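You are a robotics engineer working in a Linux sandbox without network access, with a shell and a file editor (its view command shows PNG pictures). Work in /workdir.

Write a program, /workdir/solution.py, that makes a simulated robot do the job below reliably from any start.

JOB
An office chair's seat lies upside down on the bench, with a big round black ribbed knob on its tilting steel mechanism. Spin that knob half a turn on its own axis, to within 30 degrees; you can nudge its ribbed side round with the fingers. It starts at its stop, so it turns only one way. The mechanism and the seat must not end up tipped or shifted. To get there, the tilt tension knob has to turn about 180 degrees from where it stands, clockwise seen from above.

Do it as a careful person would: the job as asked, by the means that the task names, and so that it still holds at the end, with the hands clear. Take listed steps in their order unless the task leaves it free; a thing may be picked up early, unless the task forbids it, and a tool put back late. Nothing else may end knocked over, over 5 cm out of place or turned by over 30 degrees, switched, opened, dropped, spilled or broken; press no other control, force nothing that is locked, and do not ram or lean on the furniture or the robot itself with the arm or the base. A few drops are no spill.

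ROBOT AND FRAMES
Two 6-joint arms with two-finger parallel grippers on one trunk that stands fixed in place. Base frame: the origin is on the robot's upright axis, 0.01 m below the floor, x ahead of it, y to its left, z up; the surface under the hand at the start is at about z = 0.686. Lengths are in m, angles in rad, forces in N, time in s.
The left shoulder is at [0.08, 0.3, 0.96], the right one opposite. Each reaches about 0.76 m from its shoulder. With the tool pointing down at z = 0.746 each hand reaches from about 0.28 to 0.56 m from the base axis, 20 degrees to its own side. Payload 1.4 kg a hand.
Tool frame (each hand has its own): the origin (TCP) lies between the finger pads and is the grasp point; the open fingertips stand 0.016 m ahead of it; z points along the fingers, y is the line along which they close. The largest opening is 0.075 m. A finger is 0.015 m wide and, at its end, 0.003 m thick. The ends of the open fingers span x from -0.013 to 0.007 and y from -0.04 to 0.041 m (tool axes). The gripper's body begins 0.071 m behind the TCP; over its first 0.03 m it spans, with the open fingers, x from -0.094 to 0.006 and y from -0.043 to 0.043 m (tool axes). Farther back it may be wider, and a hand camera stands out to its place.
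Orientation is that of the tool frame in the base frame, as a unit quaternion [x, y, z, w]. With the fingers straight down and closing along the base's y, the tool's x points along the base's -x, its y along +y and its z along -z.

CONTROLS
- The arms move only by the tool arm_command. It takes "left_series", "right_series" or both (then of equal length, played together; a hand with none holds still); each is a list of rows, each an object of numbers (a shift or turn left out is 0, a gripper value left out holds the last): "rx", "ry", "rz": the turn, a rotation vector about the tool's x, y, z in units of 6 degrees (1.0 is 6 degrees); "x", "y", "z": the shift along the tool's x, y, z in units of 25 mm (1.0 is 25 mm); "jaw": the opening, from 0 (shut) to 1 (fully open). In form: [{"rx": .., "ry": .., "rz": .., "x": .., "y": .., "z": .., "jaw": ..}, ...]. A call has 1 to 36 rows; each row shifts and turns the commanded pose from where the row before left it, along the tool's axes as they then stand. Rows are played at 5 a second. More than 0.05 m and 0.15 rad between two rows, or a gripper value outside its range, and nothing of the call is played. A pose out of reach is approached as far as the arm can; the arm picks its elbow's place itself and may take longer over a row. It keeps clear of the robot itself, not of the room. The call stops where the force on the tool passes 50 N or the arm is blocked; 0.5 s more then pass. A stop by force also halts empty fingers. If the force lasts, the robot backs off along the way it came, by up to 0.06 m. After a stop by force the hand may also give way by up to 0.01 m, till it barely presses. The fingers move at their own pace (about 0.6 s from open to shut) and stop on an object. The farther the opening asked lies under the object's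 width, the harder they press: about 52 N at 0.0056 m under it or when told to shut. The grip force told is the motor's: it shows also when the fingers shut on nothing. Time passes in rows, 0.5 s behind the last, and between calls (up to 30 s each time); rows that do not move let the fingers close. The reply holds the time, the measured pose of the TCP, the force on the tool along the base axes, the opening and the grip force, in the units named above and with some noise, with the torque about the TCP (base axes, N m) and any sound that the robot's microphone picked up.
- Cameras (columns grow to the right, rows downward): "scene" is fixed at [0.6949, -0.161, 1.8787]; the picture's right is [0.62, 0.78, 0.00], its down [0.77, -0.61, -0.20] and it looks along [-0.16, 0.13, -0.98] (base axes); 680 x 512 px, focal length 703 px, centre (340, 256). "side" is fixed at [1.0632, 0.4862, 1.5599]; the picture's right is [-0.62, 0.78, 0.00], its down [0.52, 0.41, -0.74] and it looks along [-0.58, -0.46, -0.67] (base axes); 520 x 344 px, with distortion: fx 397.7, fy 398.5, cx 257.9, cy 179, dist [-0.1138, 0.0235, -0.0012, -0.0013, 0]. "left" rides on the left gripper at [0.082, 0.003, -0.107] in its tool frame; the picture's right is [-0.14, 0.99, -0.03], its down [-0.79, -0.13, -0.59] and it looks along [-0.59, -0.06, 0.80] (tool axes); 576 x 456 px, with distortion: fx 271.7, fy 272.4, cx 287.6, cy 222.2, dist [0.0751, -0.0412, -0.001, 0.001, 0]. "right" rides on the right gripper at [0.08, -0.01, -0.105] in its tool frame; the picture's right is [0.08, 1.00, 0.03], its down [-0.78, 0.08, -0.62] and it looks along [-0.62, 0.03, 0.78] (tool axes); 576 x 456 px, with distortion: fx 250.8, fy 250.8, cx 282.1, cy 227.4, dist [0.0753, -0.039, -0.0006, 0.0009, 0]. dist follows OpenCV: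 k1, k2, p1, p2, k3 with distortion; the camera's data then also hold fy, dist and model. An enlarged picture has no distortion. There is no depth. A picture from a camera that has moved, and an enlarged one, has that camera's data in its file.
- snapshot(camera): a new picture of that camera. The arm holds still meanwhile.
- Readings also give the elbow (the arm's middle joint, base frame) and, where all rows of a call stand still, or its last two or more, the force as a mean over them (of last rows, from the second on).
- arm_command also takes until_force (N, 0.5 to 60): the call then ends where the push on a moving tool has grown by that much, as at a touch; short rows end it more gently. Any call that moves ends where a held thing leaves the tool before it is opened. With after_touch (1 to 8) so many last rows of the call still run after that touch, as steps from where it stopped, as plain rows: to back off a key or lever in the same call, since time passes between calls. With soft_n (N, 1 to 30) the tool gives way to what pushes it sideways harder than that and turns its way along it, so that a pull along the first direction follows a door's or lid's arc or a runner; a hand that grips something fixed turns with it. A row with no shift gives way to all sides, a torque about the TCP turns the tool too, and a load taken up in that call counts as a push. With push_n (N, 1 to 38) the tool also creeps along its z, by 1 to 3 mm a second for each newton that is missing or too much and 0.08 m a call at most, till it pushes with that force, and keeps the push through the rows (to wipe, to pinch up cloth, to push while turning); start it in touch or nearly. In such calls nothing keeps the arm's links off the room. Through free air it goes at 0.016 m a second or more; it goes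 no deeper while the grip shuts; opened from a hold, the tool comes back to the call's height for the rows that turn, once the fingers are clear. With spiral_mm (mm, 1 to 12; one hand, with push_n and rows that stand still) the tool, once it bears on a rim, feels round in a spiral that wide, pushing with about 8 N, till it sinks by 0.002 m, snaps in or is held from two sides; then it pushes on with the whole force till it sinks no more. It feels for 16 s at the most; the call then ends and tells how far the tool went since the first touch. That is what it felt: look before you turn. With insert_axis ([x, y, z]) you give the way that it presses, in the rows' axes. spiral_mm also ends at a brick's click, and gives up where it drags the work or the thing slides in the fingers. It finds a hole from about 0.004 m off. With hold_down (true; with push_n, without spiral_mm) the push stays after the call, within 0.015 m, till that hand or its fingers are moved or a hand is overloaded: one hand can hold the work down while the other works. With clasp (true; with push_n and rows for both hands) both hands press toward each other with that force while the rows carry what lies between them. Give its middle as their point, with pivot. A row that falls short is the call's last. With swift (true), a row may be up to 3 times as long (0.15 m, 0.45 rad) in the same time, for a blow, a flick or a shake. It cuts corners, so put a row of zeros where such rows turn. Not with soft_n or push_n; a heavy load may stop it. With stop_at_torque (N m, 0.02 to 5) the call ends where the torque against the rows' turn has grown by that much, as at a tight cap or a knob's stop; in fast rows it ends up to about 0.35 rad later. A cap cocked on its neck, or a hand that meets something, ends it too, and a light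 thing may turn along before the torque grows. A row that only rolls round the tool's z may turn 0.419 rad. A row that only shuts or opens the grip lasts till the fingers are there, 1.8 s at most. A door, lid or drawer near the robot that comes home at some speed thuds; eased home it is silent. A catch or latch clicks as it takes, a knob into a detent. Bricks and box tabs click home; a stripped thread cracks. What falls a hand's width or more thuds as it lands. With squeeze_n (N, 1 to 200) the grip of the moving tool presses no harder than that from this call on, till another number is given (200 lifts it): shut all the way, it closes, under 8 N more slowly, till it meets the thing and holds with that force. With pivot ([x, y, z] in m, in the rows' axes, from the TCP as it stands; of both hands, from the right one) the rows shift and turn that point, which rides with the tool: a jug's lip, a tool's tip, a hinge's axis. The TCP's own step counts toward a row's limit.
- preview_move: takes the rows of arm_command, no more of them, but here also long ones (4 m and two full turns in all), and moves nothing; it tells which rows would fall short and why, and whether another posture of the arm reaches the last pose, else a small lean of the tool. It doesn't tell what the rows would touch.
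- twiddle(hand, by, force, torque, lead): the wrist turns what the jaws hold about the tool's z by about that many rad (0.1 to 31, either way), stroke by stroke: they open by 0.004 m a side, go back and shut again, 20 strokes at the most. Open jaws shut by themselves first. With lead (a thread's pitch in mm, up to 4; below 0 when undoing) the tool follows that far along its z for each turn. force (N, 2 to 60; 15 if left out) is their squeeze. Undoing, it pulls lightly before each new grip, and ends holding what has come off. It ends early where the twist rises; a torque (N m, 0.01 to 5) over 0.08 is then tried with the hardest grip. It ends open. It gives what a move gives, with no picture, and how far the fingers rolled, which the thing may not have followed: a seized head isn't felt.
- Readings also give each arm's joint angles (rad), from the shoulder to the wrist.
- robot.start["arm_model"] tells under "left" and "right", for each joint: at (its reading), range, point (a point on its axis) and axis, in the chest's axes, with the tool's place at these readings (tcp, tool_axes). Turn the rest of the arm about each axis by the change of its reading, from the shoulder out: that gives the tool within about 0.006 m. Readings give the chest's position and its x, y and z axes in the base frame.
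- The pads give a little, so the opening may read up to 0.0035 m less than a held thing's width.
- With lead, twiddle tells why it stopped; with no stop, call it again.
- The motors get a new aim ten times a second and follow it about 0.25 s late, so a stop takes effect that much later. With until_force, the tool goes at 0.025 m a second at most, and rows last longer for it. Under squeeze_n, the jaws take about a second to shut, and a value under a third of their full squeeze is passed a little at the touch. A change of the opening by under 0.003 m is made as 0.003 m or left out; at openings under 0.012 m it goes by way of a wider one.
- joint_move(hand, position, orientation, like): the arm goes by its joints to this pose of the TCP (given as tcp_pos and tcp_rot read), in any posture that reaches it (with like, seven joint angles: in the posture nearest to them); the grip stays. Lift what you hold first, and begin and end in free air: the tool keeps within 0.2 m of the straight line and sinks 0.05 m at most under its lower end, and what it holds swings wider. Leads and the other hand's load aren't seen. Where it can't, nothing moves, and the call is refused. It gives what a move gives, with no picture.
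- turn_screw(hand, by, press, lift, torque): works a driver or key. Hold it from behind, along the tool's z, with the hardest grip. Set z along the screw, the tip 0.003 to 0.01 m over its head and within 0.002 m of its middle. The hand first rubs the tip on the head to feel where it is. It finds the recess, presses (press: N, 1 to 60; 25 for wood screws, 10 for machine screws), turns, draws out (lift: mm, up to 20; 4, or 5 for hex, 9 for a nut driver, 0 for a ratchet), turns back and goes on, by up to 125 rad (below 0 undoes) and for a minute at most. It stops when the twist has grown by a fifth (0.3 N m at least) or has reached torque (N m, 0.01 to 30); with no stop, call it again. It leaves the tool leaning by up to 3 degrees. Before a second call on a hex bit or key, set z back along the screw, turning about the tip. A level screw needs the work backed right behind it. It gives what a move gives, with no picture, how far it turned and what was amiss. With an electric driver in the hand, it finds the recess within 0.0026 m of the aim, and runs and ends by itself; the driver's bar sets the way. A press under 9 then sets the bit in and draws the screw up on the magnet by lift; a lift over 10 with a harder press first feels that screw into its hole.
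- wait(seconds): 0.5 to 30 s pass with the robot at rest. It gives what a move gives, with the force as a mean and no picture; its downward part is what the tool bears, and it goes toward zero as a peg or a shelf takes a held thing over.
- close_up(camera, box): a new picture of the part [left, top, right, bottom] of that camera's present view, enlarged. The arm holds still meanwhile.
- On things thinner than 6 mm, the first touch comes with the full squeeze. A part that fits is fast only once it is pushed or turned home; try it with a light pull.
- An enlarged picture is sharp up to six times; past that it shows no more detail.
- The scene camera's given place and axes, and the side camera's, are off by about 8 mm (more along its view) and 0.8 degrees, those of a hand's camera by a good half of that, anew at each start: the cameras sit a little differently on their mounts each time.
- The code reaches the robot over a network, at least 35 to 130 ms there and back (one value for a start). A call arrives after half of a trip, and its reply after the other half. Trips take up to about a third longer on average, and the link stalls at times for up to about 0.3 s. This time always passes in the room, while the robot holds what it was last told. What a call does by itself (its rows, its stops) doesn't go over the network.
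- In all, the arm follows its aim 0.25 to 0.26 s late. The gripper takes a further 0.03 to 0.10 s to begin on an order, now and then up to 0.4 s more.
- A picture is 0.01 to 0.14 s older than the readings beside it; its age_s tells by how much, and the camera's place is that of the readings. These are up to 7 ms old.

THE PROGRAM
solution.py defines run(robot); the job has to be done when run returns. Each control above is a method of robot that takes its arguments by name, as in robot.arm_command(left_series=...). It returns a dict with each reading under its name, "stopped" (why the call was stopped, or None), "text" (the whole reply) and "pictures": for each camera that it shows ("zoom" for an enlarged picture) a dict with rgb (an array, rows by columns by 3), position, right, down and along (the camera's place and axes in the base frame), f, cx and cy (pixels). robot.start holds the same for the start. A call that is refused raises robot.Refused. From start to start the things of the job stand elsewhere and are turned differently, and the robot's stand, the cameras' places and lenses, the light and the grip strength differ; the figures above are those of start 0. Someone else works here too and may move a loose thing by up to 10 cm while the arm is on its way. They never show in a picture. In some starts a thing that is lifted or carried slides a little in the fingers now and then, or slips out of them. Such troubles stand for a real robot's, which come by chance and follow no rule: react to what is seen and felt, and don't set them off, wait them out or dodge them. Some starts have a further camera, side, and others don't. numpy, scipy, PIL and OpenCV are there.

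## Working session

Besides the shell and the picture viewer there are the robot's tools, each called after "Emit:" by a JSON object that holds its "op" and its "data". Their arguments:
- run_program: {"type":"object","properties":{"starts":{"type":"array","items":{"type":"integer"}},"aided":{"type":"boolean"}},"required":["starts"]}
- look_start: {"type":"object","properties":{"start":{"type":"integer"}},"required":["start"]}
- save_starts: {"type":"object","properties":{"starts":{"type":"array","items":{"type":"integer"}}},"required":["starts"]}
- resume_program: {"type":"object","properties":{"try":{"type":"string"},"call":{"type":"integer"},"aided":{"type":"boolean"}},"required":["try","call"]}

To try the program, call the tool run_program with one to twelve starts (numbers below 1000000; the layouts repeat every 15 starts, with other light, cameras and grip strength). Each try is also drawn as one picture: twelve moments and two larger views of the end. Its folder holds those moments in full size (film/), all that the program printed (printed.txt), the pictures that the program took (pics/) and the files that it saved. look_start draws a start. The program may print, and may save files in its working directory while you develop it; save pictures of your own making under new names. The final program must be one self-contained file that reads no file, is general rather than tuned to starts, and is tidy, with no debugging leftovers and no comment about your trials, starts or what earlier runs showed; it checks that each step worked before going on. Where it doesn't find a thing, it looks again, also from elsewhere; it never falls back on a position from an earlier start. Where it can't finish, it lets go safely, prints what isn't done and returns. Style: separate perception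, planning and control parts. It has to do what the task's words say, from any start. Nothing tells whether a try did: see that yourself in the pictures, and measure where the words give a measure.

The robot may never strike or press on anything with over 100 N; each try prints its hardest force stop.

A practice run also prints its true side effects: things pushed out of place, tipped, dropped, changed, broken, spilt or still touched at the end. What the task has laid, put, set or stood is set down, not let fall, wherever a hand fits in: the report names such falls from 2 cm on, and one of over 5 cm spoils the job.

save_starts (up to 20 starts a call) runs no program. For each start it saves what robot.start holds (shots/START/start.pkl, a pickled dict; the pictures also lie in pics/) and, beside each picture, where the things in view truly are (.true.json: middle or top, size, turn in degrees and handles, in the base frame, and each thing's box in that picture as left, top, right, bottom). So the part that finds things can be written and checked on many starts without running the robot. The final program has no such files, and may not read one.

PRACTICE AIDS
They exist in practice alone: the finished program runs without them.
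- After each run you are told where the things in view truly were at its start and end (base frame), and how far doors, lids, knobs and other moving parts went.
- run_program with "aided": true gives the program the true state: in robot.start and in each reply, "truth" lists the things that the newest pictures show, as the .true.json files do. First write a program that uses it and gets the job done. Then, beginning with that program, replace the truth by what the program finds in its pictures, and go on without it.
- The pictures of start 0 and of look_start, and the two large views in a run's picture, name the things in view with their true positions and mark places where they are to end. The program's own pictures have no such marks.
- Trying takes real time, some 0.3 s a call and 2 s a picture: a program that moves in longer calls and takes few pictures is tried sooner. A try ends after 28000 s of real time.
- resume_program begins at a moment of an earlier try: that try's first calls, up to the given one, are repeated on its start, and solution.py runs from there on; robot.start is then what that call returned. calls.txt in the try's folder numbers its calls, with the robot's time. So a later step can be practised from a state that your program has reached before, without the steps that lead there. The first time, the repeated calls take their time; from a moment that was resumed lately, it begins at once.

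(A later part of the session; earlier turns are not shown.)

Emit:
{"op": "run_program", "data": {"starts": [30000,30018,30040,30056,30074,30076,30096,30114,30133,30140,30157,30167]}}

```text
start 30000: the program ran to its end; ended at 150 s after 73 calls; force stops 0; side effects: none; picture: runs/026_start30000/film.png
truly, at the start (base frame, m): tilt tension knob middle [0.585, -0.04, 0.839], turned to 0.0 degrees (shut 0.0, open 720.0); chair seat middle [0.536, -0.012, 0.728], turned 61.0 degrees; left-hand loop armrest middle [0.487, -0.511, 0.741], turned -113.0 degrees; seat height lever middle [0.611, 0.176, 0.802], turned to -0.0 degrees (shut 0.0, open 9.0); machine screw middle [0.513, -0.093, 0.763], turned -129.0 degrees; machine screw middle [0.465, -0.481, 0.691], turned -146.0 degrees; machine screw middle [0.458, -0.504, 0.691], turned 102.0 degrees; small trim screw middle [0.505, -0.484, 0.688], turned -91.0 degrees; machine screw middle [0.44, -0.539, 0.691], turned 72.0 degrees; machine screw middle [0.482, -0.536, 0.691], turned -8.0 degrees; gas lift middle [0.511, 0.001, 0.888], turned 45.0 degrees; right-hand loop armrest middle [0.453, -0.545, 0.728], turned -115.0 degrees; tilt housing middle [0.548, -0.019, 0.788], turned to -0.0 degrees (shut 0.0, open 10.0); chair tilt mechanism middle [0.531, -0.01, 0.777], turned 61.0 degrees; small trim screw middle [0.466, -0.582, 0.688], turned -161.0 degrees; long cross-head screwdriver middle [0.686, 0.024, 0.77], turned 137.0 degrees
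truly, at the end (base frame, m): tilt tension knob middle [0.585, -0.04, 0.839], turned to 181.5 degrees (shut 0.0, open 720.0); chair seat middle [0.536, -0.012, 0.728], turned 61.0 degrees; seat height lever middle [0.611, 0.175, 0.802], turned to -0.0 degrees (shut 0.0, open 9.0); gas lift middle [0.511, 0.001, 0.888], turned 45.0 degrees; long cross-head screwdriver middle [0.686, 0.024, 0.77], turned 137.0 degrees; chair tilt mechanism middle [0.531, -0.01, 0.777], turned 61.0 degrees; gas lift outer tube middle [0.511, 0.001, 1.064], slid to -0.0 (shut 0.0, open 0.097); tilt housing middle [0.548, -0.019, 0.788], turned to -0.0 degrees (shut 0.0, open 10.0); machine screw middle [0.651, -0.02, 0.768], turned 61.0 degrees; machine screw middle [0.513, -0.093, 0.763], turned -129.0 degrees; left-hand loop armrest middle [0.487, -0.511, 0.741], turned -113.0 degrees
truly, parts that move: tilt tension knob turns from 0 (shut) to 720 (open) degrees: 0 at the start, 0 to 181.5 on the way, 181.5 at the end; seat height lever turns from 0 (shut) to 9 (open) degrees: -0 at the start, -0 to -0 on the way, -0 at the end; tilt housing turns from 0 (shut) to 10 (open) degrees: -0 at the start, -0 to -0 on the way, -0 at the end; gas lift outer tube slides from 0 (shut) to 97 (open) mm: -0 at the start, -0 to -0 on the way, -0 at the end
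The knob is turned by 181 degrees clockwise. The mechanism stayed in place.

start 30018: the program ran to its end; ended at 148 s after 75 calls; force stops 0; side effects: none; picture: runs/026_start30018/film.png
truly, at the start (base frame, m): tilt tension knob middle [0.616, -0.107, 0.924], turned to 0.0 degrees (shut 0.0, open 720.0); chair seat middle [0.565, -0.071, 0.8], turned 55.0 degrees; machine screw middle [0.531, -0.158, 0.839], turned -135.0 degrees; tilt housing middle [0.577, -0.08, 0.867], turned to -0.0 degrees (shut 0.0, open 10.0); chair tilt mechanism middle [0.559, -0.068, 0.855], turned 55.0 degrees; left-hand loop armrest middle [0.453, -0.618, 0.815], turned -119.0 degrees; gas lift middle [0.538, -0.053, 0.978], turned 39.0 degrees; machine screw middle [0.433, -0.582, 0.759], turned -152.0 degrees; seat height lever middle [0.669, 0.128, 0.883], turned to -0.0 degrees (shut 0.0, open 9.0); machine screw middle [0.422, -0.607, 0.759], turned 96.0 degrees; machine screw middle [0.691, -0.092, 0.845], turned 55.0 degrees; machine screw middle [0.398, -0.643, 0.759], turned 66.0 degrees; machine screw middle [0.445, -0.644, 0.759], turned -14.0 degrees; right-hand loop armrest middle [0.412, -0.652, 0.8], turned -121.0 degrees; mobile phone middle [0.758, -0.421, 0.758], turned 144.0 degrees; gas lift outer tube middle [0.538, -0.053, 1.174], slid to -0.0 (shut 0.0, open 0.107)
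truly, at the end (base frame, m): tilt tension knob middle [0.616, -0.107, 0.923], turned to 180.6 degrees (shut 0.0, open 720.0); chair seat middle [0.564, -0.071, 0.8], turned 55.0 degrees; seat height lever middle [0.669, 0.128, 0.883], turned to -0.0 degrees (shut 0.0, open 9.0); gas lift outer tube middle [0.538, -0.054, 1.174], slid to -0.0 (shut 0.0, open 0.107); gas lift middle [0.538, -0.054, 0.978], turned 39.0 degrees; machine screw middle [0.531, -0.158, 0.839], turned -135.0 degrees; chair tilt mechanism middle [0.559, -0.068, 0.855], turned 55.0 degrees; tilt housing middle [0.577, -0.08, 0.867], turned to -0.0 degrees (shut 0.0, open 10.0); long cross-head screwdriver middle [0.735, -0.048, 0.848], turned 131.0 degrees; left-hand loop armrest middle [0.453, -0.618, 0.815], turned -119.0 degrees
truly, parts that move: tilt tension knob turns from 0 (shut) to 720 (open) degrees: 0 at the start, 0 to 180.6 on the way, 180.6 at the end; tilt housing turns from 0 (shut) to 10 (open) degrees: -0 at the start, -0 to -0 on the way, -0 at the end; seat height lever turns from 0 (shut) to 9 (open) degrees: -0 at the start, -0 to -0 on the way, -0 at the end; gas lift outer tube slides from 0 (shut) to 107 (open) mm: -0 at the start, -0 to -0 on the way, -0 at the end
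The knob is turned by 177 degrees clockwise. The mechanism stayed in place.

start 30040: the program ran to its end; ended at 153 s after 73 calls; force stops 0; side effects: none; picture: runs/026_start30040/film.png
truly, at the start (base frame, m): tilt tension knob middle [0.625, -0.007, 0.921], turned to 0.0 degrees (shut 0.0, open 720.0); chair seat middle [0.57, 0.022, 0.797], turned 63.0 degrees; left-hand loop armrest middle [0.534, -0.533, 0.812], turned -111.0 degrees; seat height lever middle [0.646, 0.233, 0.88], turned to -0.0 degrees (shut 0.0, open 9.0); machine screw middle [0.548, -0.069, 0.836], turned -127.0 degrees; machine screw middle [0.482, -0.565, 0.756], turned 74.0 degrees; gas lift middle [0.541, 0.036, 0.975], turned 47.0 degrees; right-hand loop armrest middle [0.497, -0.571, 0.797], turned -113.0 degrees; machine screw middle [0.529, -0.56, 0.756], turned -6.0 degrees; chair tilt mechanism middle [0.564, 0.024, 0.852], turned 63.0 degrees; tilt housing middle [0.583, 0.014, 0.864], turned to -0.0 degrees (shut 0.0, open 10.0); long cross-head screwdriver middle [0.735, 0.068, 0.845], turned 139.0 degrees; gas lift outer tube middle [0.541, 0.036, 1.169], slid to -0.0 (shut 0.0, open 0.107); machine screw middle [0.698, 0.018, 0.842], turned 63.0 degrees
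truly, at the end (base frame, m): tilt tension knob middle [0.625, -0.007, 0.92], turned to 183.0 degrees (shut 0.0, open 720.0); chair seat middle [0.57, 0.022, 0.797], turned 63.0 degrees; seat height lever middle [0.646, 0.232, 0.88], turned to -0.0 degrees (shut 0.0, open 9.0); gas lift middle [0.541, 0.035, 0.975], turned 47.0 degrees; chair tilt mechanism middle [0.564, 0.024, 0.852], turned 63.0 degrees; tilt housing middle [0.583, 0.014, 0.864], turned to -0.0 degrees (shut 0.0, open 10.0); long cross-head screwdriver middle [0.735, 0.068, 0.845], turned 139.0 degrees; machine screw middle [0.548, -0.069, 0.836], turned -127.0 degrees; gas lift outer tube middle [0.541, 0.035, 1.169], slid to -0.0 (shut 0.0, open 0.107); machine screw middle [0.698, 0.018, 0.842], turned 63.0 degrees; left-hand loop armrest middle [0.534, -0.533, 0.812], turned -111.0 degrees; machine screw middle [0.509, -0.5, 0.756], turned -144.0 degrees
truly, parts that move: tilt tension knob turns from 0 (shut) to 720 (open) degrees: 0 at the start, 0 to 183 on the way, 183 at the end; seat height lever turns from 0 (shut) to 9 (open) degrees: -0 at the start, -0 to -0 on the way, -0 at the end; tilt housing turns from 0 (shut) to 10 (open) degrees: -0 at the start, -0 to -0 on the way, -0 at the end; gas lift outer tube slides from 0 (shut) to 107 (open) mm: -0 at the start, -0 to -0 on the way, -0 at the end
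The knob is turned by 182 degrees clockwise. The mechanism stayed in place.

start 30056: the program ran to its end; ended at 155 s after 68 calls; force stops 0; side effects: none; picture: runs/026_start30056/film.png
truly, at the start (base frame, m): tilt tension knob middle [0.538, -0.06, 0.791], turned to 0.0 degrees (shut 0.0, open 720.0); chair seat middle [0.494, -0.029, 0.685], turned 55.0 degrees; gas lift outer tube middle [0.472, -0.014, 1.005], slid to -0.0 (shut 0.0, open 0.092); gas lift middle [0.472, -0.014, 0.838], turned 39.0 degrees; machine screw middle [0.465, -0.103, 0.718], turned -135.0 degrees; tilt housing middle [0.505, -0.037, 0.742], turned to -0.0 degrees (shut 0.0, open 10.0); chair tilt mechanism middle [0.49, -0.026, 0.732], turned 55.0 degrees; seat height lever middle [0.584, 0.142, 0.756], turned to -0.0 degrees (shut 0.0, open 9.0); machine screw middle [0.603, -0.047, 0.723], turned 55.0 degrees
truly, at the end (base frame, m): tilt tension knob middle [0.538, -0.06, 0.791], turned to 179.5 degrees (shut 0.0, open 720.0); chair seat middle [0.494, -0.029, 0.685], turned 55.0 degrees; gas lift outer tube middle [0.471, -0.014, 1.005], slid to -0.0 (shut 0.0, open 0.092); gas lift middle [0.471, -0.014, 0.838], turned 39.0 degrees; tilt housing middle [0.504, -0.037, 0.742], turned to -0.0 degrees (shut 0.0, open 10.0); chair tilt mechanism middle [0.489, -0.026, 0.732], turned 55.0 degrees; machine screw middle [0.465, -0.103, 0.718], turned -135.0 degrees; seat height lever middle [0.584, 0.141, 0.756], turned to -0.0 degrees (shut 0.0, open 9.0)
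truly, parts that move: tilt tension knob turns from 0 (shut) to 720 (open) degrees: 0 at the start, 0 to 179.5 on the way, 179.5 at the end; gas lift outer tube slides from 0 (shut) to 92 (open) mm: -0 at the start, -0 to -0 on the way, -0 at the end; tilt housing turns from 0 (shut) to 10 (open) degrees: -0 at the start, -0 to -0 on the way, -0 at the end; seat height lever turns from 0 (shut) to 9 (open) degrees: -0 at the start, -0 to -0 on the way, -0 at the end
The knob is turned by 180 degrees clockwise. The mechanism stayed in place.

start 30074: the program ran to its end; ended at 146 s after 68 calls; force stops 0; side effects: none; picture: runs/026_start30074/film.png
truly, at the start (base frame, m): tilt tension knob middle [0.618, -0.076, 0.913], turned to 0.0 degrees (shut 0.0, open 720.0); chair seat middle [0.566, -0.042, 0.79], turned 58.0 degrees; machine screw middle [0.536, -0.129, 0.829], turned -132.0 degrees; left-hand loop armrest middle [0.479, -0.587, 0.805], turned -116.0 degrees; machine screw middle [0.457, -0.552, 0.75], turned -150.0 degrees; seat height lever middle [0.66, 0.159, 0.872], turned to -0.0 degrees (shut 0.0, open 9.0); machine screw middle [0.448, -0.577, 0.75], turned 98.0 degrees; tilt housing middle [0.578, -0.051, 0.857], turned to -0.0 degrees (shut 0.0, open 10.0); chair tilt mechanism middle [0.56, -0.04, 0.845], turned 58.0 degrees; gas lift middle [0.539, -0.026, 0.967], turned 42.0 degrees; machine screw middle [0.426, -0.614, 0.75], turned 68.0 degrees; machine screw middle [0.472, -0.613, 0.75], turned -12.0 degrees; right-hand loop armrest middle [0.44, -0.622, 0.791], turned -119.0 degrees; machine screw middle [0.692, -0.058, 0.835], turned 58.0 degrees; long cross-head screwdriver middle [0.733, -0.012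, 0.838], turned 134.0 degrees; mobile phone middle [0.778, -0.365, 0.749], turned 144.0 degrees
truly, at the end (base frame, m): tilt tension knob middle [0.617, -0.077, 0.912], turned to 174.4 degrees (shut 0.0, open 720.0); chair seat middle [0.566, -0.042, 0.79], turned 58.0 degrees; seat height lever middle [0.661, 0.158, 0.872], turned to -0.0 degrees (shut 0.0, open 9.0); gas lift outer tube middle [0.538, -0.026, 1.16], slid to -0.0 (shut 0.0, open 0.106); gas lift middle [0.538, -0.026, 0.967], turned 42.0 degrees; chair tilt mechanism middle [0.56, -0.04, 0.845], turned 58.0 degrees; machine screw middle [0.536, -0.129, 0.829], turned -132.0 degrees; tilt housing middle [0.578, -0.051, 0.857], turned to -0.0 degrees (shut 0.0, open 10.0); long cross-head screwdriver middle [0.733, -0.012, 0.838], turned 134.0 degrees; left-hand loop armrest middle [0.479, -0.587, 0.805], turned -116.0 degrees; machine screw middle [0.457, -0.552, 0.75], turned -150.0 degrees
truly, parts that move: tilt tension knob turns from 0 (shut) to 720 (open) degrees: 0 at the start, 0 to 174.4 on the way, 174.4 at the end; seat height lever turns from 0 (shut) to 9 (open) degrees: -0 at the start, -0 to -0 on the way, -0 at the end; tilt housing turns from 0 (shut) to 10 (open) degrees: -0 at the start, -0 to -0 on the way, -0 at the end; gas lift outer tube slides from 0 (shut) to 106 (open) mm: -0 at the start, -0 to -0 on the way, -0 at the end
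The knob is turned by 177 degrees clockwise. The mechanism stayed in place.

start 30076: the program ran to its end; ended at 163 s after 78 calls; force stops 0; side effects: none; picture: runs/026_start30076/film.png
truly, at the start (base frame, m): tilt tension knob middle [0.614, -0.027, 0.794], turned to 0.0 degrees (shut 0.0, open 720.0); chair seat middle [0.567, 0.001, 0.686], turned 60.0 degrees; gas lift outer tube middle [0.542, 0.015, 1.011], slid to -0.0 (shut 0.0, open 0.093); gas lift middle [0.542, 0.015, 0.841], turned 44.0 degrees; machine screw middle [0.543, -0.077, 0.72], turned -130.0 degrees; tilt housing middle [0.578, -0.006, 0.744], turned to -0.0 degrees (shut 0.0, open 10.0); chair tilt mechanism middle [0.562, 0.003, 0.734], turned 60.0 degrees
truly, at the end (base frame, m): tilt tension knob middle [0.613, -0.027, 0.793], turned to 178.8 degrees (shut 0.0, open 720.0); chair seat middle [0.567, 0.001, 0.686], turned 60.0 degrees; gas lift outer tube middle [0.542, 0.014, 1.011], slid to -0.0 (shut 0.0, open 0.093); gas lift middle [0.542, 0.014, 0.841], turned 44.0 degrees; tilt housing middle [0.577, -0.006, 0.744], turned to -0.0 degrees (shut 0.0, open 10.0); chair tilt mechanism middle [0.561, 0.003, 0.734], turned 60.0 degrees; machine screw middle [0.543, -0.077, 0.72], turned -130.0 degrees
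truly, parts that move: tilt tension knob turns from 0 (shut) to 720 (open) degrees: 0 at the start, 0 to 178.8 on the way, 178.8 at the end; gas lift outer tube slides from 0 (shut) to 93 (open) mm: -0 at the start, -0 to -0 on the way, -0 at the end; tilt housing turns from 0 (shut) to 10 (open) degrees: -0 at the start, -0 to -0 on the way, -0 at the end; seat height lever turns from 0 (shut) to 9 (open) degrees: -0 at the start, -0 to -0 on the way, -0 at the end
The knob is turned by 177 degrees clockwise. The mechanism stayed in place.

start 30096: the program ran to its end; ended at 156 s after 73 calls; force stops 0; side effects: none; picture: runs/026_start30096/film.png
truly, at the start (base frame, m): tilt tension knob middle [0.581, 0.108, 0.79], turned to 0.0 degrees (shut 0.0, open 720.0); chair seat middle [0.531, 0.131, 0.682], turned 66.0 degrees; gas lift outer tube middle [0.506, 0.141, 1.005], slid to -0.0 (shut 0.0, open 0.093); gas lift middle [0.506, 0.141, 0.837], turned 50.0 degrees; tilt housing middle [0.543, 0.125, 0.74], turned to -0.0 degrees (shut 0.0, open 10.0); seat height lever middle [0.589, 0.316, 0.754], turned to -0.0 degrees (shut 0.0, open 9.0); chair tilt mechanism middle [0.526, 0.132, 0.73], turned 66.0 degrees; machine screw middle [0.516, 0.051, 0.716], turned -125.0 degrees; long cross-head screwdriver middle [0.673, 0.177, 0.723], turned 141.0 degrees
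truly, at the end (base frame, m): tilt tension knob middle [0.58, 0.107, 0.789], turned to 180.4 degrees (shut 0.0, open 720.0); chair seat middle [0.531, 0.131, 0.682], turned 66.0 degrees; gas lift outer tube middle [0.506, 0.141, 1.005], slid to -0.0 (shut 0.0, open 0.093); gas lift middle [0.506, 0.141, 0.837], turned 49.0 degrees; tilt housing middle [0.543, 0.124, 0.74], turned to -0.0 degrees (shut 0.0, open 10.0); seat height lever middle [0.59, 0.315, 0.754], turned to -0.0 degrees (shut 0.0, open 9.0); chair tilt mechanism middle [0.526, 0.132, 0.73], turned 65.0 degrees; machine screw middle [0.516, 0.051, 0.716], turned -125.0 degrees; long cross-head screwdriver middle [0.673, 0.177, 0.723], turned 141.0 degrees
truly, parts that move: tilt tension knob turns from 0 (shut) to 720 (open) degrees: 0 at the start, 0 to 180.4 on the way, 180.4 at the end; gas lift outer tube slides from 0 (shut) to 93 (open) mm: -0 at the start, -0 to -0 on the way, -0 at the end; tilt housing turns from 0 (shut) to 10 (open) degrees: -0 at the start, -0 to -0 on the way, -0 at the end; seat height lever turns from 0 (shut) to 9 (open) degrees: -0 at the start, -0 to -0 on the way, -0 at the end
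The knob is turned by 178 degrees clockwise. The mechanism stayed in place.

start 30114: the program ran to its end; ended at 165 s after 73 calls; force stops 0; side effects: none; picture: runs/026_start30114/film.png
truly, at the start (base frame, m): tilt tension knob middle [0.668, 0.009, 0.914], turned to 0.0 degrees (shut 0.0, open 720.0); chair seat middle [0.615, 0.043, 0.79], turned 58.0 degrees; left-hand loop armrest middle [0.527, -0.504, 0.806], turned -116.0 degrees; machine screw middle [0.505, -0.469, 0.749], turned -150.0 degrees; machine screw middle [0.496, -0.494, 0.749], turned 98.0 degrees; machine screw middle [0.473, -0.531, 0.749], turned 68.0 degrees; right-hand loop armrest middle [0.487, -0.539, 0.791], turned -119.0 degrees; machine screw middle [0.52, -0.53, 0.749], turned -12.0 degrees; machine screw middle [0.585, -0.046, 0.829], turned -146.0 degrees; seat height lever middle [0.71, 0.245, 0.873], turned to -0.0 degrees (shut 0.0, open 9.0); gas lift middle [0.588, 0.059, 0.968], turned 42.0 degrees; chair tilt mechanism middle [0.61, 0.046, 0.845], turned 58.0 degrees; tilt housing middle [0.628, 0.034, 0.857], turned to -0.0 degrees (shut 0.0, open 10.0); long cross-head screwdriver middle [0.783, 0.073, 0.837], turned 134.0 degrees; gas lift outer tube middle [0.588, 0.059, 1.161], slid to -0.0 (shut 0.0, open 0.107); machine screw middle [0.742, 0.027, 0.835], turned 58.0 degrees
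truly, at the end (base frame, m): tilt tension knob middle [0.668, 0.009, 0.913], turned to 178.6 degrees (shut 0.0, open 720.0); chair seat middle [0.615, 0.043, 0.79], turned 58.0 degrees; seat height lever middle [0.711, 0.244, 0.873], turned to -0.0 degrees (shut 0.0, open 9.0); gas lift middle [0.589, 0.059, 0.968], turned 42.0 degrees; chair tilt mechanism middle [0.61, 0.045, 0.845], turned 58.0 degrees; tilt housing middle [0.628, 0.034, 0.857], turned to -0.0 degrees (shut 0.0, open 10.0); long cross-head screwdriver middle [0.783, 0.073, 0.837], turned 134.0 degrees; machine screw middle [0.585, -0.046, 0.829], turned -146.0 degrees; left-hand loop armrest middle [0.527, -0.504, 0.806], turned -116.0 degrees; gas lift outer tube middle [0.589, 0.059, 1.161], slid to -0.0 (shut 0.0, open 0.107); machine screw middle [0.505, -0.469, 0.749], turned -150.0 degrees; machine screw middle [0.496, -0.494, 0.749], turned 98.0 degrees; right-hand loop armrest middle [0.487, -0.539, 0.791], turned -119.0 degrees; machine screw middle [0.742, 0.027, 0.835], turned 58.0 degrees; machine screw middle [0.473, -0.531, 0.749], turned 68.0 degrees
truly, parts that move: tilt tension knob turns from 0 (shut) to 720 (open) degrees: 0 at the start, 0 to 178.6 on the way, 178.6 at the end; seat height lever turns from 0 (shut) to 9 (open) degrees: -0 at the start, -0 to -0 on the way, -0 at the end; tilt housing turns from 0 (shut) to 10 (open) degrees: -0 at the start, -0 to -0 on the way, -0 at the end; gas lift outer tube slides from 0 (shut) to 107 (open) mm: -0 at the start, -0 to -0 on the way, -0 at the end
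The knob is turned by 178 degrees clockwise. The mechanism stayed in place.

start 30133: the program ran to its end; ended at 144 s after 68 calls; force stops 0; side effects: none; picture: runs/026_start30133/film.png
truly, at the start (base frame, m): tilt tension knob middle [0.628, -0.062, 0.801], turned to 0.0 degrees (shut 0.0, open 720.0); chair seat middle [0.582, -0.033, 0.693], turned 58.0 degrees; left-hand loop armrest middle [0.507, -0.513, 0.707], turned -116.0 degrees; machine screw middle [0.556, -0.11, 0.727], turned -132.0 degrees; machine screw middle [0.489, -0.482, 0.657], turned -144.0 degrees; machine screw middle [0.479, -0.505, 0.657], turned 99.0 degrees; small trim screw middle [0.526, -0.487, 0.655], turned -93.0 degrees; right-hand loop armrest middle [0.467, -0.535, 0.693], turned -120.0 degrees; gas lift middle [0.558, -0.019, 0.849], turned 42.0 degrees; seat height lever middle [0.664, 0.145, 0.765], turned to -0.0 degrees (shut 0.0, open 9.0); machine screw middle [0.46, -0.538, 0.657], turned 69.0 degrees; machine screw middle [0.501, -0.537, 0.657], turned -11.0 degrees; gas lift outer tube middle [0.558, -0.019, 1.019], slid to -0.0 (shut 0.0, open 0.094); tilt housing middle [0.593, -0.04, 0.752], turned to -0.0 degrees (shut 0.0, open 10.0); chair tilt mechanism middle [0.577, -0.031, 0.741], turned 58.0 degrees; small trim screw middle [0.483, -0.58, 0.655], turned -163.0 degrees
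truly, at the end (base frame, m): tilt tension knob middle [0.627, -0.063, 0.801], turned to 176.6 degrees (shut 0.0, open 720.0); chair seat middle [0.582, -0.033, 0.693], turned 58.0 degrees; seat height lever middle [0.665, 0.144, 0.765], turned to -0.0 degrees (shut 0.0, open 9.0); gas lift middle [0.558, -0.019, 0.849], turned 42.0 degrees; gas lift outer tube middle [0.558, -0.019, 1.019], slid to -0.0 (shut 0.0, open 0.094); chair tilt mechanism middle [0.577, -0.031, 0.741], turned 58.0 degrees; tilt housing middle [0.592, -0.041, 0.752], turned to -0.0 degrees (shut 0.0, open 10.0); long cross-head screwdriver middle [0.729, -0.006, 0.734], turned 134.0 degrees
truly, parts that move: tilt tension knob turns from 0 (shut) to 720 (open) degrees: 0 at the start, 0 to 176.6 on the way, 176.6 at the end; seat height lever turns from 0 (shut) to 9 (open) degrees: -0 at the start, -0 to -0 on the way, -0 at the end; gas lift outer tube slides from 0 (shut) to 94 (open) mm: -0 at the start, -0 to -0 on the way, -0 at the end; tilt housing turns from 0 (shut) to 10 (open) degrees: -0 at the start, -0 to -0 on the way, -0 at the end
The knob is turned by 177 degrees clockwise. The mechanism stayed in place.

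start 30140: the program ran to its end; ended at 161 s after 73 calls; force stops 0; side effects: none; picture: runs/026_start30140/film.png
truly, at the start (base frame, m): tilt tension knob middle [0.562, 0.078, 0.786], turned to 0.0 degrees (shut 0.0, open 720.0); chair seat middle [0.513, 0.1, 0.679], turned 67.0 degrees; gas lift outer tube middle [0.487, 0.11, 1.0], slid to -0.0 (shut 0.0, open 0.092); gas lift middle [0.487, 0.11, 0.833], turned 51.0 degrees; tilt housing middle [0.525, 0.094, 0.737], turned to -0.0 degrees (shut 0.0, open 10.0); chair tilt mechanism middle [0.508, 0.102, 0.727], turned 67.0 degrees; machine screw middle [0.499, 0.021, 0.713], turned -123.0 degrees; seat height lever middle [0.566, 0.286, 0.751], turned to -0.0 degrees (shut 0.0, open 9.0); long cross-head screwdriver middle [0.652, 0.149, 0.72], turned 143.0 degrees
truly, at the end (base frame, m): tilt tension knob middle [0.561, 0.077, 0.785], turned to 180.3 degrees (shut 0.0, open 720.0); chair seat middle [0.513, 0.1, 0.679], turned 67.0 degrees; gas lift outer tube middle [0.487, 0.11, 1.0], slid to -0.0 (shut 0.0, open 0.092); gas lift middle [0.487, 0.11, 0.833], turned 50.0 degrees; tilt housing middle [0.524, 0.094, 0.737], turned to -0.0 degrees (shut 0.0, open 10.0); chair tilt mechanism middle [0.507, 0.101, 0.727], turned 66.0 degrees; machine screw middle [0.499, 0.021, 0.713], turned -123.0 degrees; seat height lever middle [0.567, 0.285, 0.751], turned to -0.0 degrees (shut 0.0, open 9.0); long cross-head screwdriver middle [0.652, 0.149, 0.72], turned 143.0 degrees
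truly, parts that move: tilt tension knob turns from 0 (shut) to 720 (open) degrees: 0 at the start, 0 to 180.3 on the way, 180.3 at the end; gas lift outer tube slides from 0 (shut) to 92 (open) mm: -0 at the start, -0 to -0 on the way, -0 at the end; tilt housing turns from 0 (shut) to 10 (open) degrees: -0 at the start, -0 to -0 on the way, -0 at the end; seat height lever turns from 0 (shut) to 9 (open) degrees: -0 at the start, -0 to -0 on the way, -0 at the end
The knob is turned by 180 degrees clockwise. The mechanism stayed in place.

start 30157: the program ran to its end; ended at 155 s after 73 calls; force stops 0; side effects: none; picture: runs/026_start30157/film.png
truly, at the start (base frame, m): tilt tension knob middle [0.549, -0.01, 0.907], turned to 0.0 degrees (shut 0.0, open 720.0); chair seat middle [0.59, -0.057, 0.784], turned -139.0 degrees; seat height lever middle [0.441, -0.223, 0.866], turned to -0.0 degrees (shut 0.0, open 9.0); long cross-head screwdriver middle [0.42, -0.037, 0.831], turned -63.0 degrees; castor wheel middle [0.295, 0.564, 0.848], turned to 0.0 degrees (shut 0.0, open 360.0); chair castor middle [0.311, 0.572, 0.825], turned 128.0 degrees; castor wheel middle [0.323, 0.586, 0.848], turned to 0.0 degrees (shut 0.0, open 360.0); flat washer middle [0.46, 0.554, 0.739], turned 142.0 degrees; flat washer middle [0.409, 0.564, 0.739], turned 143.0 degrees; machine screw middle [0.473, -0.005, 0.829], turned -139.0 degrees; tilt housing middle [0.58, -0.045, 0.851], turned to -0.0 degrees (shut 0.0, open 10.0); gas lift middle [0.611, -0.08, 0.961], turned -155.0 degrees; chair tilt mechanism middle [0.594, -0.061, 0.839], turned -139.0 degrees; castor wheel middle [0.486, 0.656, 0.782], turned to -0.0 degrees (shut 0.0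, open 360.0); machine screw middle [0.644, 0.019, 0.823], turned 23.0 degrees; chair castor middle [0.505, 0.643, 0.763], turned -132.0 degrees
truly, at the end (base frame, m): tilt tension knob middle [0.549, -0.009, 0.907], turned to 181.5 degrees (shut 0.0, open 720.0); chair seat middle [0.59, -0.057, 0.784], turned -139.0 degrees; seat height lever middle [0.44, -0.222, 0.866], turned to -0.0 degrees (shut 0.0, open 9.0); long cross-head screwdriver middle [0.42, -0.037, 0.831], turned -63.0 degrees; machine screw middle [0.473, -0.005, 0.829], turned -139.0 degrees; tilt housing middle [0.58, -0.045, 0.851], turned to -0.0 degrees (shut 0.0, open 10.0); gas lift middle [0.611, -0.08, 0.961], turned -155.0 degrees; chair tilt mechanism middle [0.594, -0.061, 0.839], turned -139.0 degrees; castor wheel middle [0.295, 0.564, 0.848], turned to 0.0 degrees (shut 0.0, open 360.0); chair castor middle [0.311, 0.572, 0.825], turned 128.0 degrees; castor wheel middle [0.323, 0.586, 0.848], turned to 0.0 degrees (shut 0.0, open 360.0); machine screw middle [0.644, 0.019, 0.823], turned 23.0 degrees; gas lift outer tube middle [0.611, -0.08, 1.155], slid to -0.0 (shut 0.0, open 0.107)
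truly, parts that move: tilt tension knob turns from 0 (shut) to 720 (open) degrees: 0 at the start, 0 to 181.5 on the way, 181.5 at the end; seat height lever turns from 0 (shut) to 9 (open) degrees: -0 at the start, -0 to -0 on the way, -0 at the end; castor wheel turns from 0 (shut) to 360 (open) degrees: 0 at the start, 0 to 0 on the way, 0 at the end; castor wheel turns from 0 (shut) to 360 (open) degrees: 0 at the start, 0 to 0 on the way, 0 at the end; tilt housing turns from 0 (shut) to 10 (open) degrees: -0 at the start, -0 to -0 on the way, -0 at the end; castor wheel turns from 0 (shut) to 360 (open) degrees: -0 at the start, -0 to -0 on the way, -0 at the end; gas lift outer tube slides from 0 (shut) to 107 (open) mm: -0 at the start, -0 to -0 on the way, -0 at the end
The knob is turned by 183 degrees clockwise. The mechanism stayed in place.

start 30167: the program ran to its end; ended at 164 s after 73 calls; force stops 0; side effects: none; picture: runs/026_start30167/film.png
truly, at the start (base frame, m): tilt tension knob middle [0.67, 0.019, 0.887], turned to 0.0 degrees (shut 0.0, open 720.0); chair seat middle [0.62, 0.052, 0.768], turned 57.0 degrees; left-hand loop armrest middle [0.53, -0.474, 0.783], turned -117.0 degrees; machine screw middle [0.51, -0.44, 0.729], turned -150.0 degrees; machine screw middle [0.5, -0.464, 0.729], turned 98.0 degrees; machine screw middle [0.478, -0.5, 0.729], turned 68.0 degrees; right-hand loop armrest middle [0.492, -0.507, 0.768], turned -119.0 degrees; machine screw middle [0.523, -0.499, 0.729], turned -12.0 degrees; gas lift middle [0.594, 0.068, 0.939], turned 41.0 degrees; seat height lever middle [0.714, 0.246, 0.847], turned to -0.0 degrees (shut 0.0, open 9.0); machine screw middle [0.59,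 -0.033, 0.806], turned -141.0 degrees; chair tilt mechanism middle [0.615, 0.055, 0.821], turned 57.0 degrees; tilt housing middle [0.632, 0.044, 0.832], turned to -0.0 degrees (shut 0.0, open 10.0); gas lift outer tube middle [0.594, 0.068, 1.125], slid to -0.0 (shut 0.0, open 0.103); long cross-head screwdriver middle [0.782, 0.079, 0.813], turned 133.0 degrees; blue rag middle [0.195, -0.66, 0.727], its own corners [[0.187, -0.777, 0.727], [0.308, -0.67, 0.727], [0.204, -0.548, 0.728], [0.083, -0.655, 0.727]], 100% lying open
truly, at the end (base frame, m): tilt tension knob middle [0.669, 0.018, 0.886], turned to 181.8 degrees (shut 0.0, open 720.0); chair seat middle [0.62, 0.052, 0.768], turned 57.0 degrees; gas lift middle [0.594, 0.068, 0.939], turned 41.0 degrees; seat height lever middle [0.714, 0.245, 0.847], turned to -0.0 degrees (shut 0.0, open 9.0); chair tilt mechanism middle [0.614, 0.054, 0.821], turned 57.0 degrees; tilt housing middle [0.631, 0.043, 0.832], turned to -0.0 degrees (shut 0.0, open 10.0); gas lift outer tube middle [0.594, 0.068, 1.125], slid to -0.0 (shut 0.0, open 0.103); machine screw middle [0.59, -0.033, 0.806], turned -141.0 degrees; long cross-head screwdriver middle [0.782, 0.079, 0.813], turned 133.0 degrees; left-hand loop armrest middle [0.53, -0.474, 0.783], turned -117.0 degrees; right-hand loop armrest middle [0.492, -0.507, 0.768], turned -119.0 degrees; machine screw middle [0.51, -0.44, 0.729], turned -150.0 degrees; machine screw middle [0.5, -0.464, 0.729], turned 98.0 degrees; machine screw middle [0.742, 0.035, 0.811], turned 57.0 degrees; machine screw middle [0.478, -0.5, 0.729], turned 68.0 degrees
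truly, parts that move: tilt tension knob turns from 0 (shut) to 720 (open) degrees: 0 at the start, 0 to 181.8 on the way, 181.8 at the end; seat height lever turns from 0 (shut) to 9 (open) degrees: -0 at the start, -0 to -0 on the way, -0 at the end; tilt housing turns from 0 (shut) to 10 (open) degrees: -0 at the start, -0 to -0 on the way, -0 at the end; gas lift outer tube slides from 0 (shut) to 103 (open) mm: -0 at the start, -0 to -0 on the way, -0 at the end
The knob is turned by 185 degrees clockwise. The mechanism stayed in place.
```

```bash
cd /workdir && cmp solution.py final_v25.py && echo same && python3 -m py_compile solution.py && wc -l solution.py && grep -nE "truth|pickle|open\(|imwrite|np\.save" solution.py; tail -n 5 runs/026/*/printed.txt | head -90
```

```text
same
965 solution.py
720:    def open(self):
820:        self.hand.open()
906:        self.hand.open()
927:            self.hand.open()tail: cannot open 'runs/026/*/printed.txt' for reading: No such file or directory
```

```bash
cd /workdir && ls runs | tail -n 30; for f in $(find runs -name printed.txt | sort | tail -n 24); do echo "== $f"; tail -n 2 $f; done
```

```text
023_start541
023_start666
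023_start9
024_start541
024_start586
024_start666
025_start1501
025_start1506
025_start1509
025_start1513
025_start1517
025_start1519
025_start1520
025_start1522
025_start1523
025_start1527
025_start1531
025_start1536
026_start30000
026_start30018
026_start30040
026_start30056
026_start30074
026_start30076
026_start30096
026_start30114
026_start30133
026_start30140
026_start30157
026_start30167
== runs/025_start1501/printed.txt
The knob is turned by 180 degrees clockwise. The mechanism stayed in place.
== runs/025_start1506/printed.txt
The knob is turned by 181 degrees clockwise. The mechanism stayed in place.
== runs/025_start1509/printed.txt
The knob is turned by 178 degrees clockwise. The mechanism stayed in place.
== runs/025_start1513/printed.txt
The knob is turned by 180 degrees clockwise. The mechanism stayed in place.
== runs/025_start1517/printed.txt
The knob is turned by 184 degrees clockwise. The mechanism stayed in place.
== runs/025_start1519/printed.txt
The knob is turned by 180 degrees clockwise. The mechanism stayed in place.
== runs/025_start1520/printed.txt
The knob is turned by 178 degrees clockwise. The mechanism stayed in place.
== runs/025_start1522/printed.txt
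The knob is turned by 182 degrees clockwise. The mechanism stayed in place.
== runs/025_start1523/printed.txt
The knob is turned by 183 degrees clockwise. The mechanism stayed in place.
== runs/025_start1527/printed.txt
The knob is turned by 179 degrees clockwise. The mechanism stayed in place.
== runs/025_start1531/printed.txt
The knob is turned by 174 degrees clockwise. The mechanism stayed in place.
== runs/025_start1536/printed.txt
The knob is turned by 178 degrees clockwise. The mechanism stayed in place.
== runs/026_start30000/printed.txt
The knob is turned by 181 degrees clockwise. The mechanism stayed in place.
== runs/026_start30018/printed.txt
The knob is turned by 177 degrees clockwise. The mechanism stayed in place.
== runs/026_start30040/printed.txt
The knob is turned by 182 degrees clockwise. The mechanism stayed in place.
== runs/026_start30056/printed.txt
The knob is turned by 180 degrees clockwise. The mechanism stayed in place.
== runs/026_start30074/printed.txt
The knob is turned by 177 degrees clockwise. The mechanism stayed in place.
== runs/026_start30076/printed.txt
The knob is turned by 177 degrees clockwise. The mechanism stayed in place.
== runs/026_start30096/printed.txt
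The knob is turned by 178 degrees clockwise. The mechanism stayed in place.
== runs/026_start30114/printed.txt
The knob is turned by 178 degrees clockwise. The mechanism stayed in place.
== runs/026_start30133/printed.txt
The knob is turned by 177 degrees clockwise. The mechanism stayed in place.
== runs/026_start30140/printed.txt
The knob is turned by 180 degrees clockwise. The mechanism stayed in place.
== runs/026_start30157/printed.txt
The knob is turned by 183 degrees clockwise. The mechanism stayed in place.
== runs/026_start30167/printed.txt
The knob is turned by 185 degrees clockwise. The mechanism stayed in place.
```

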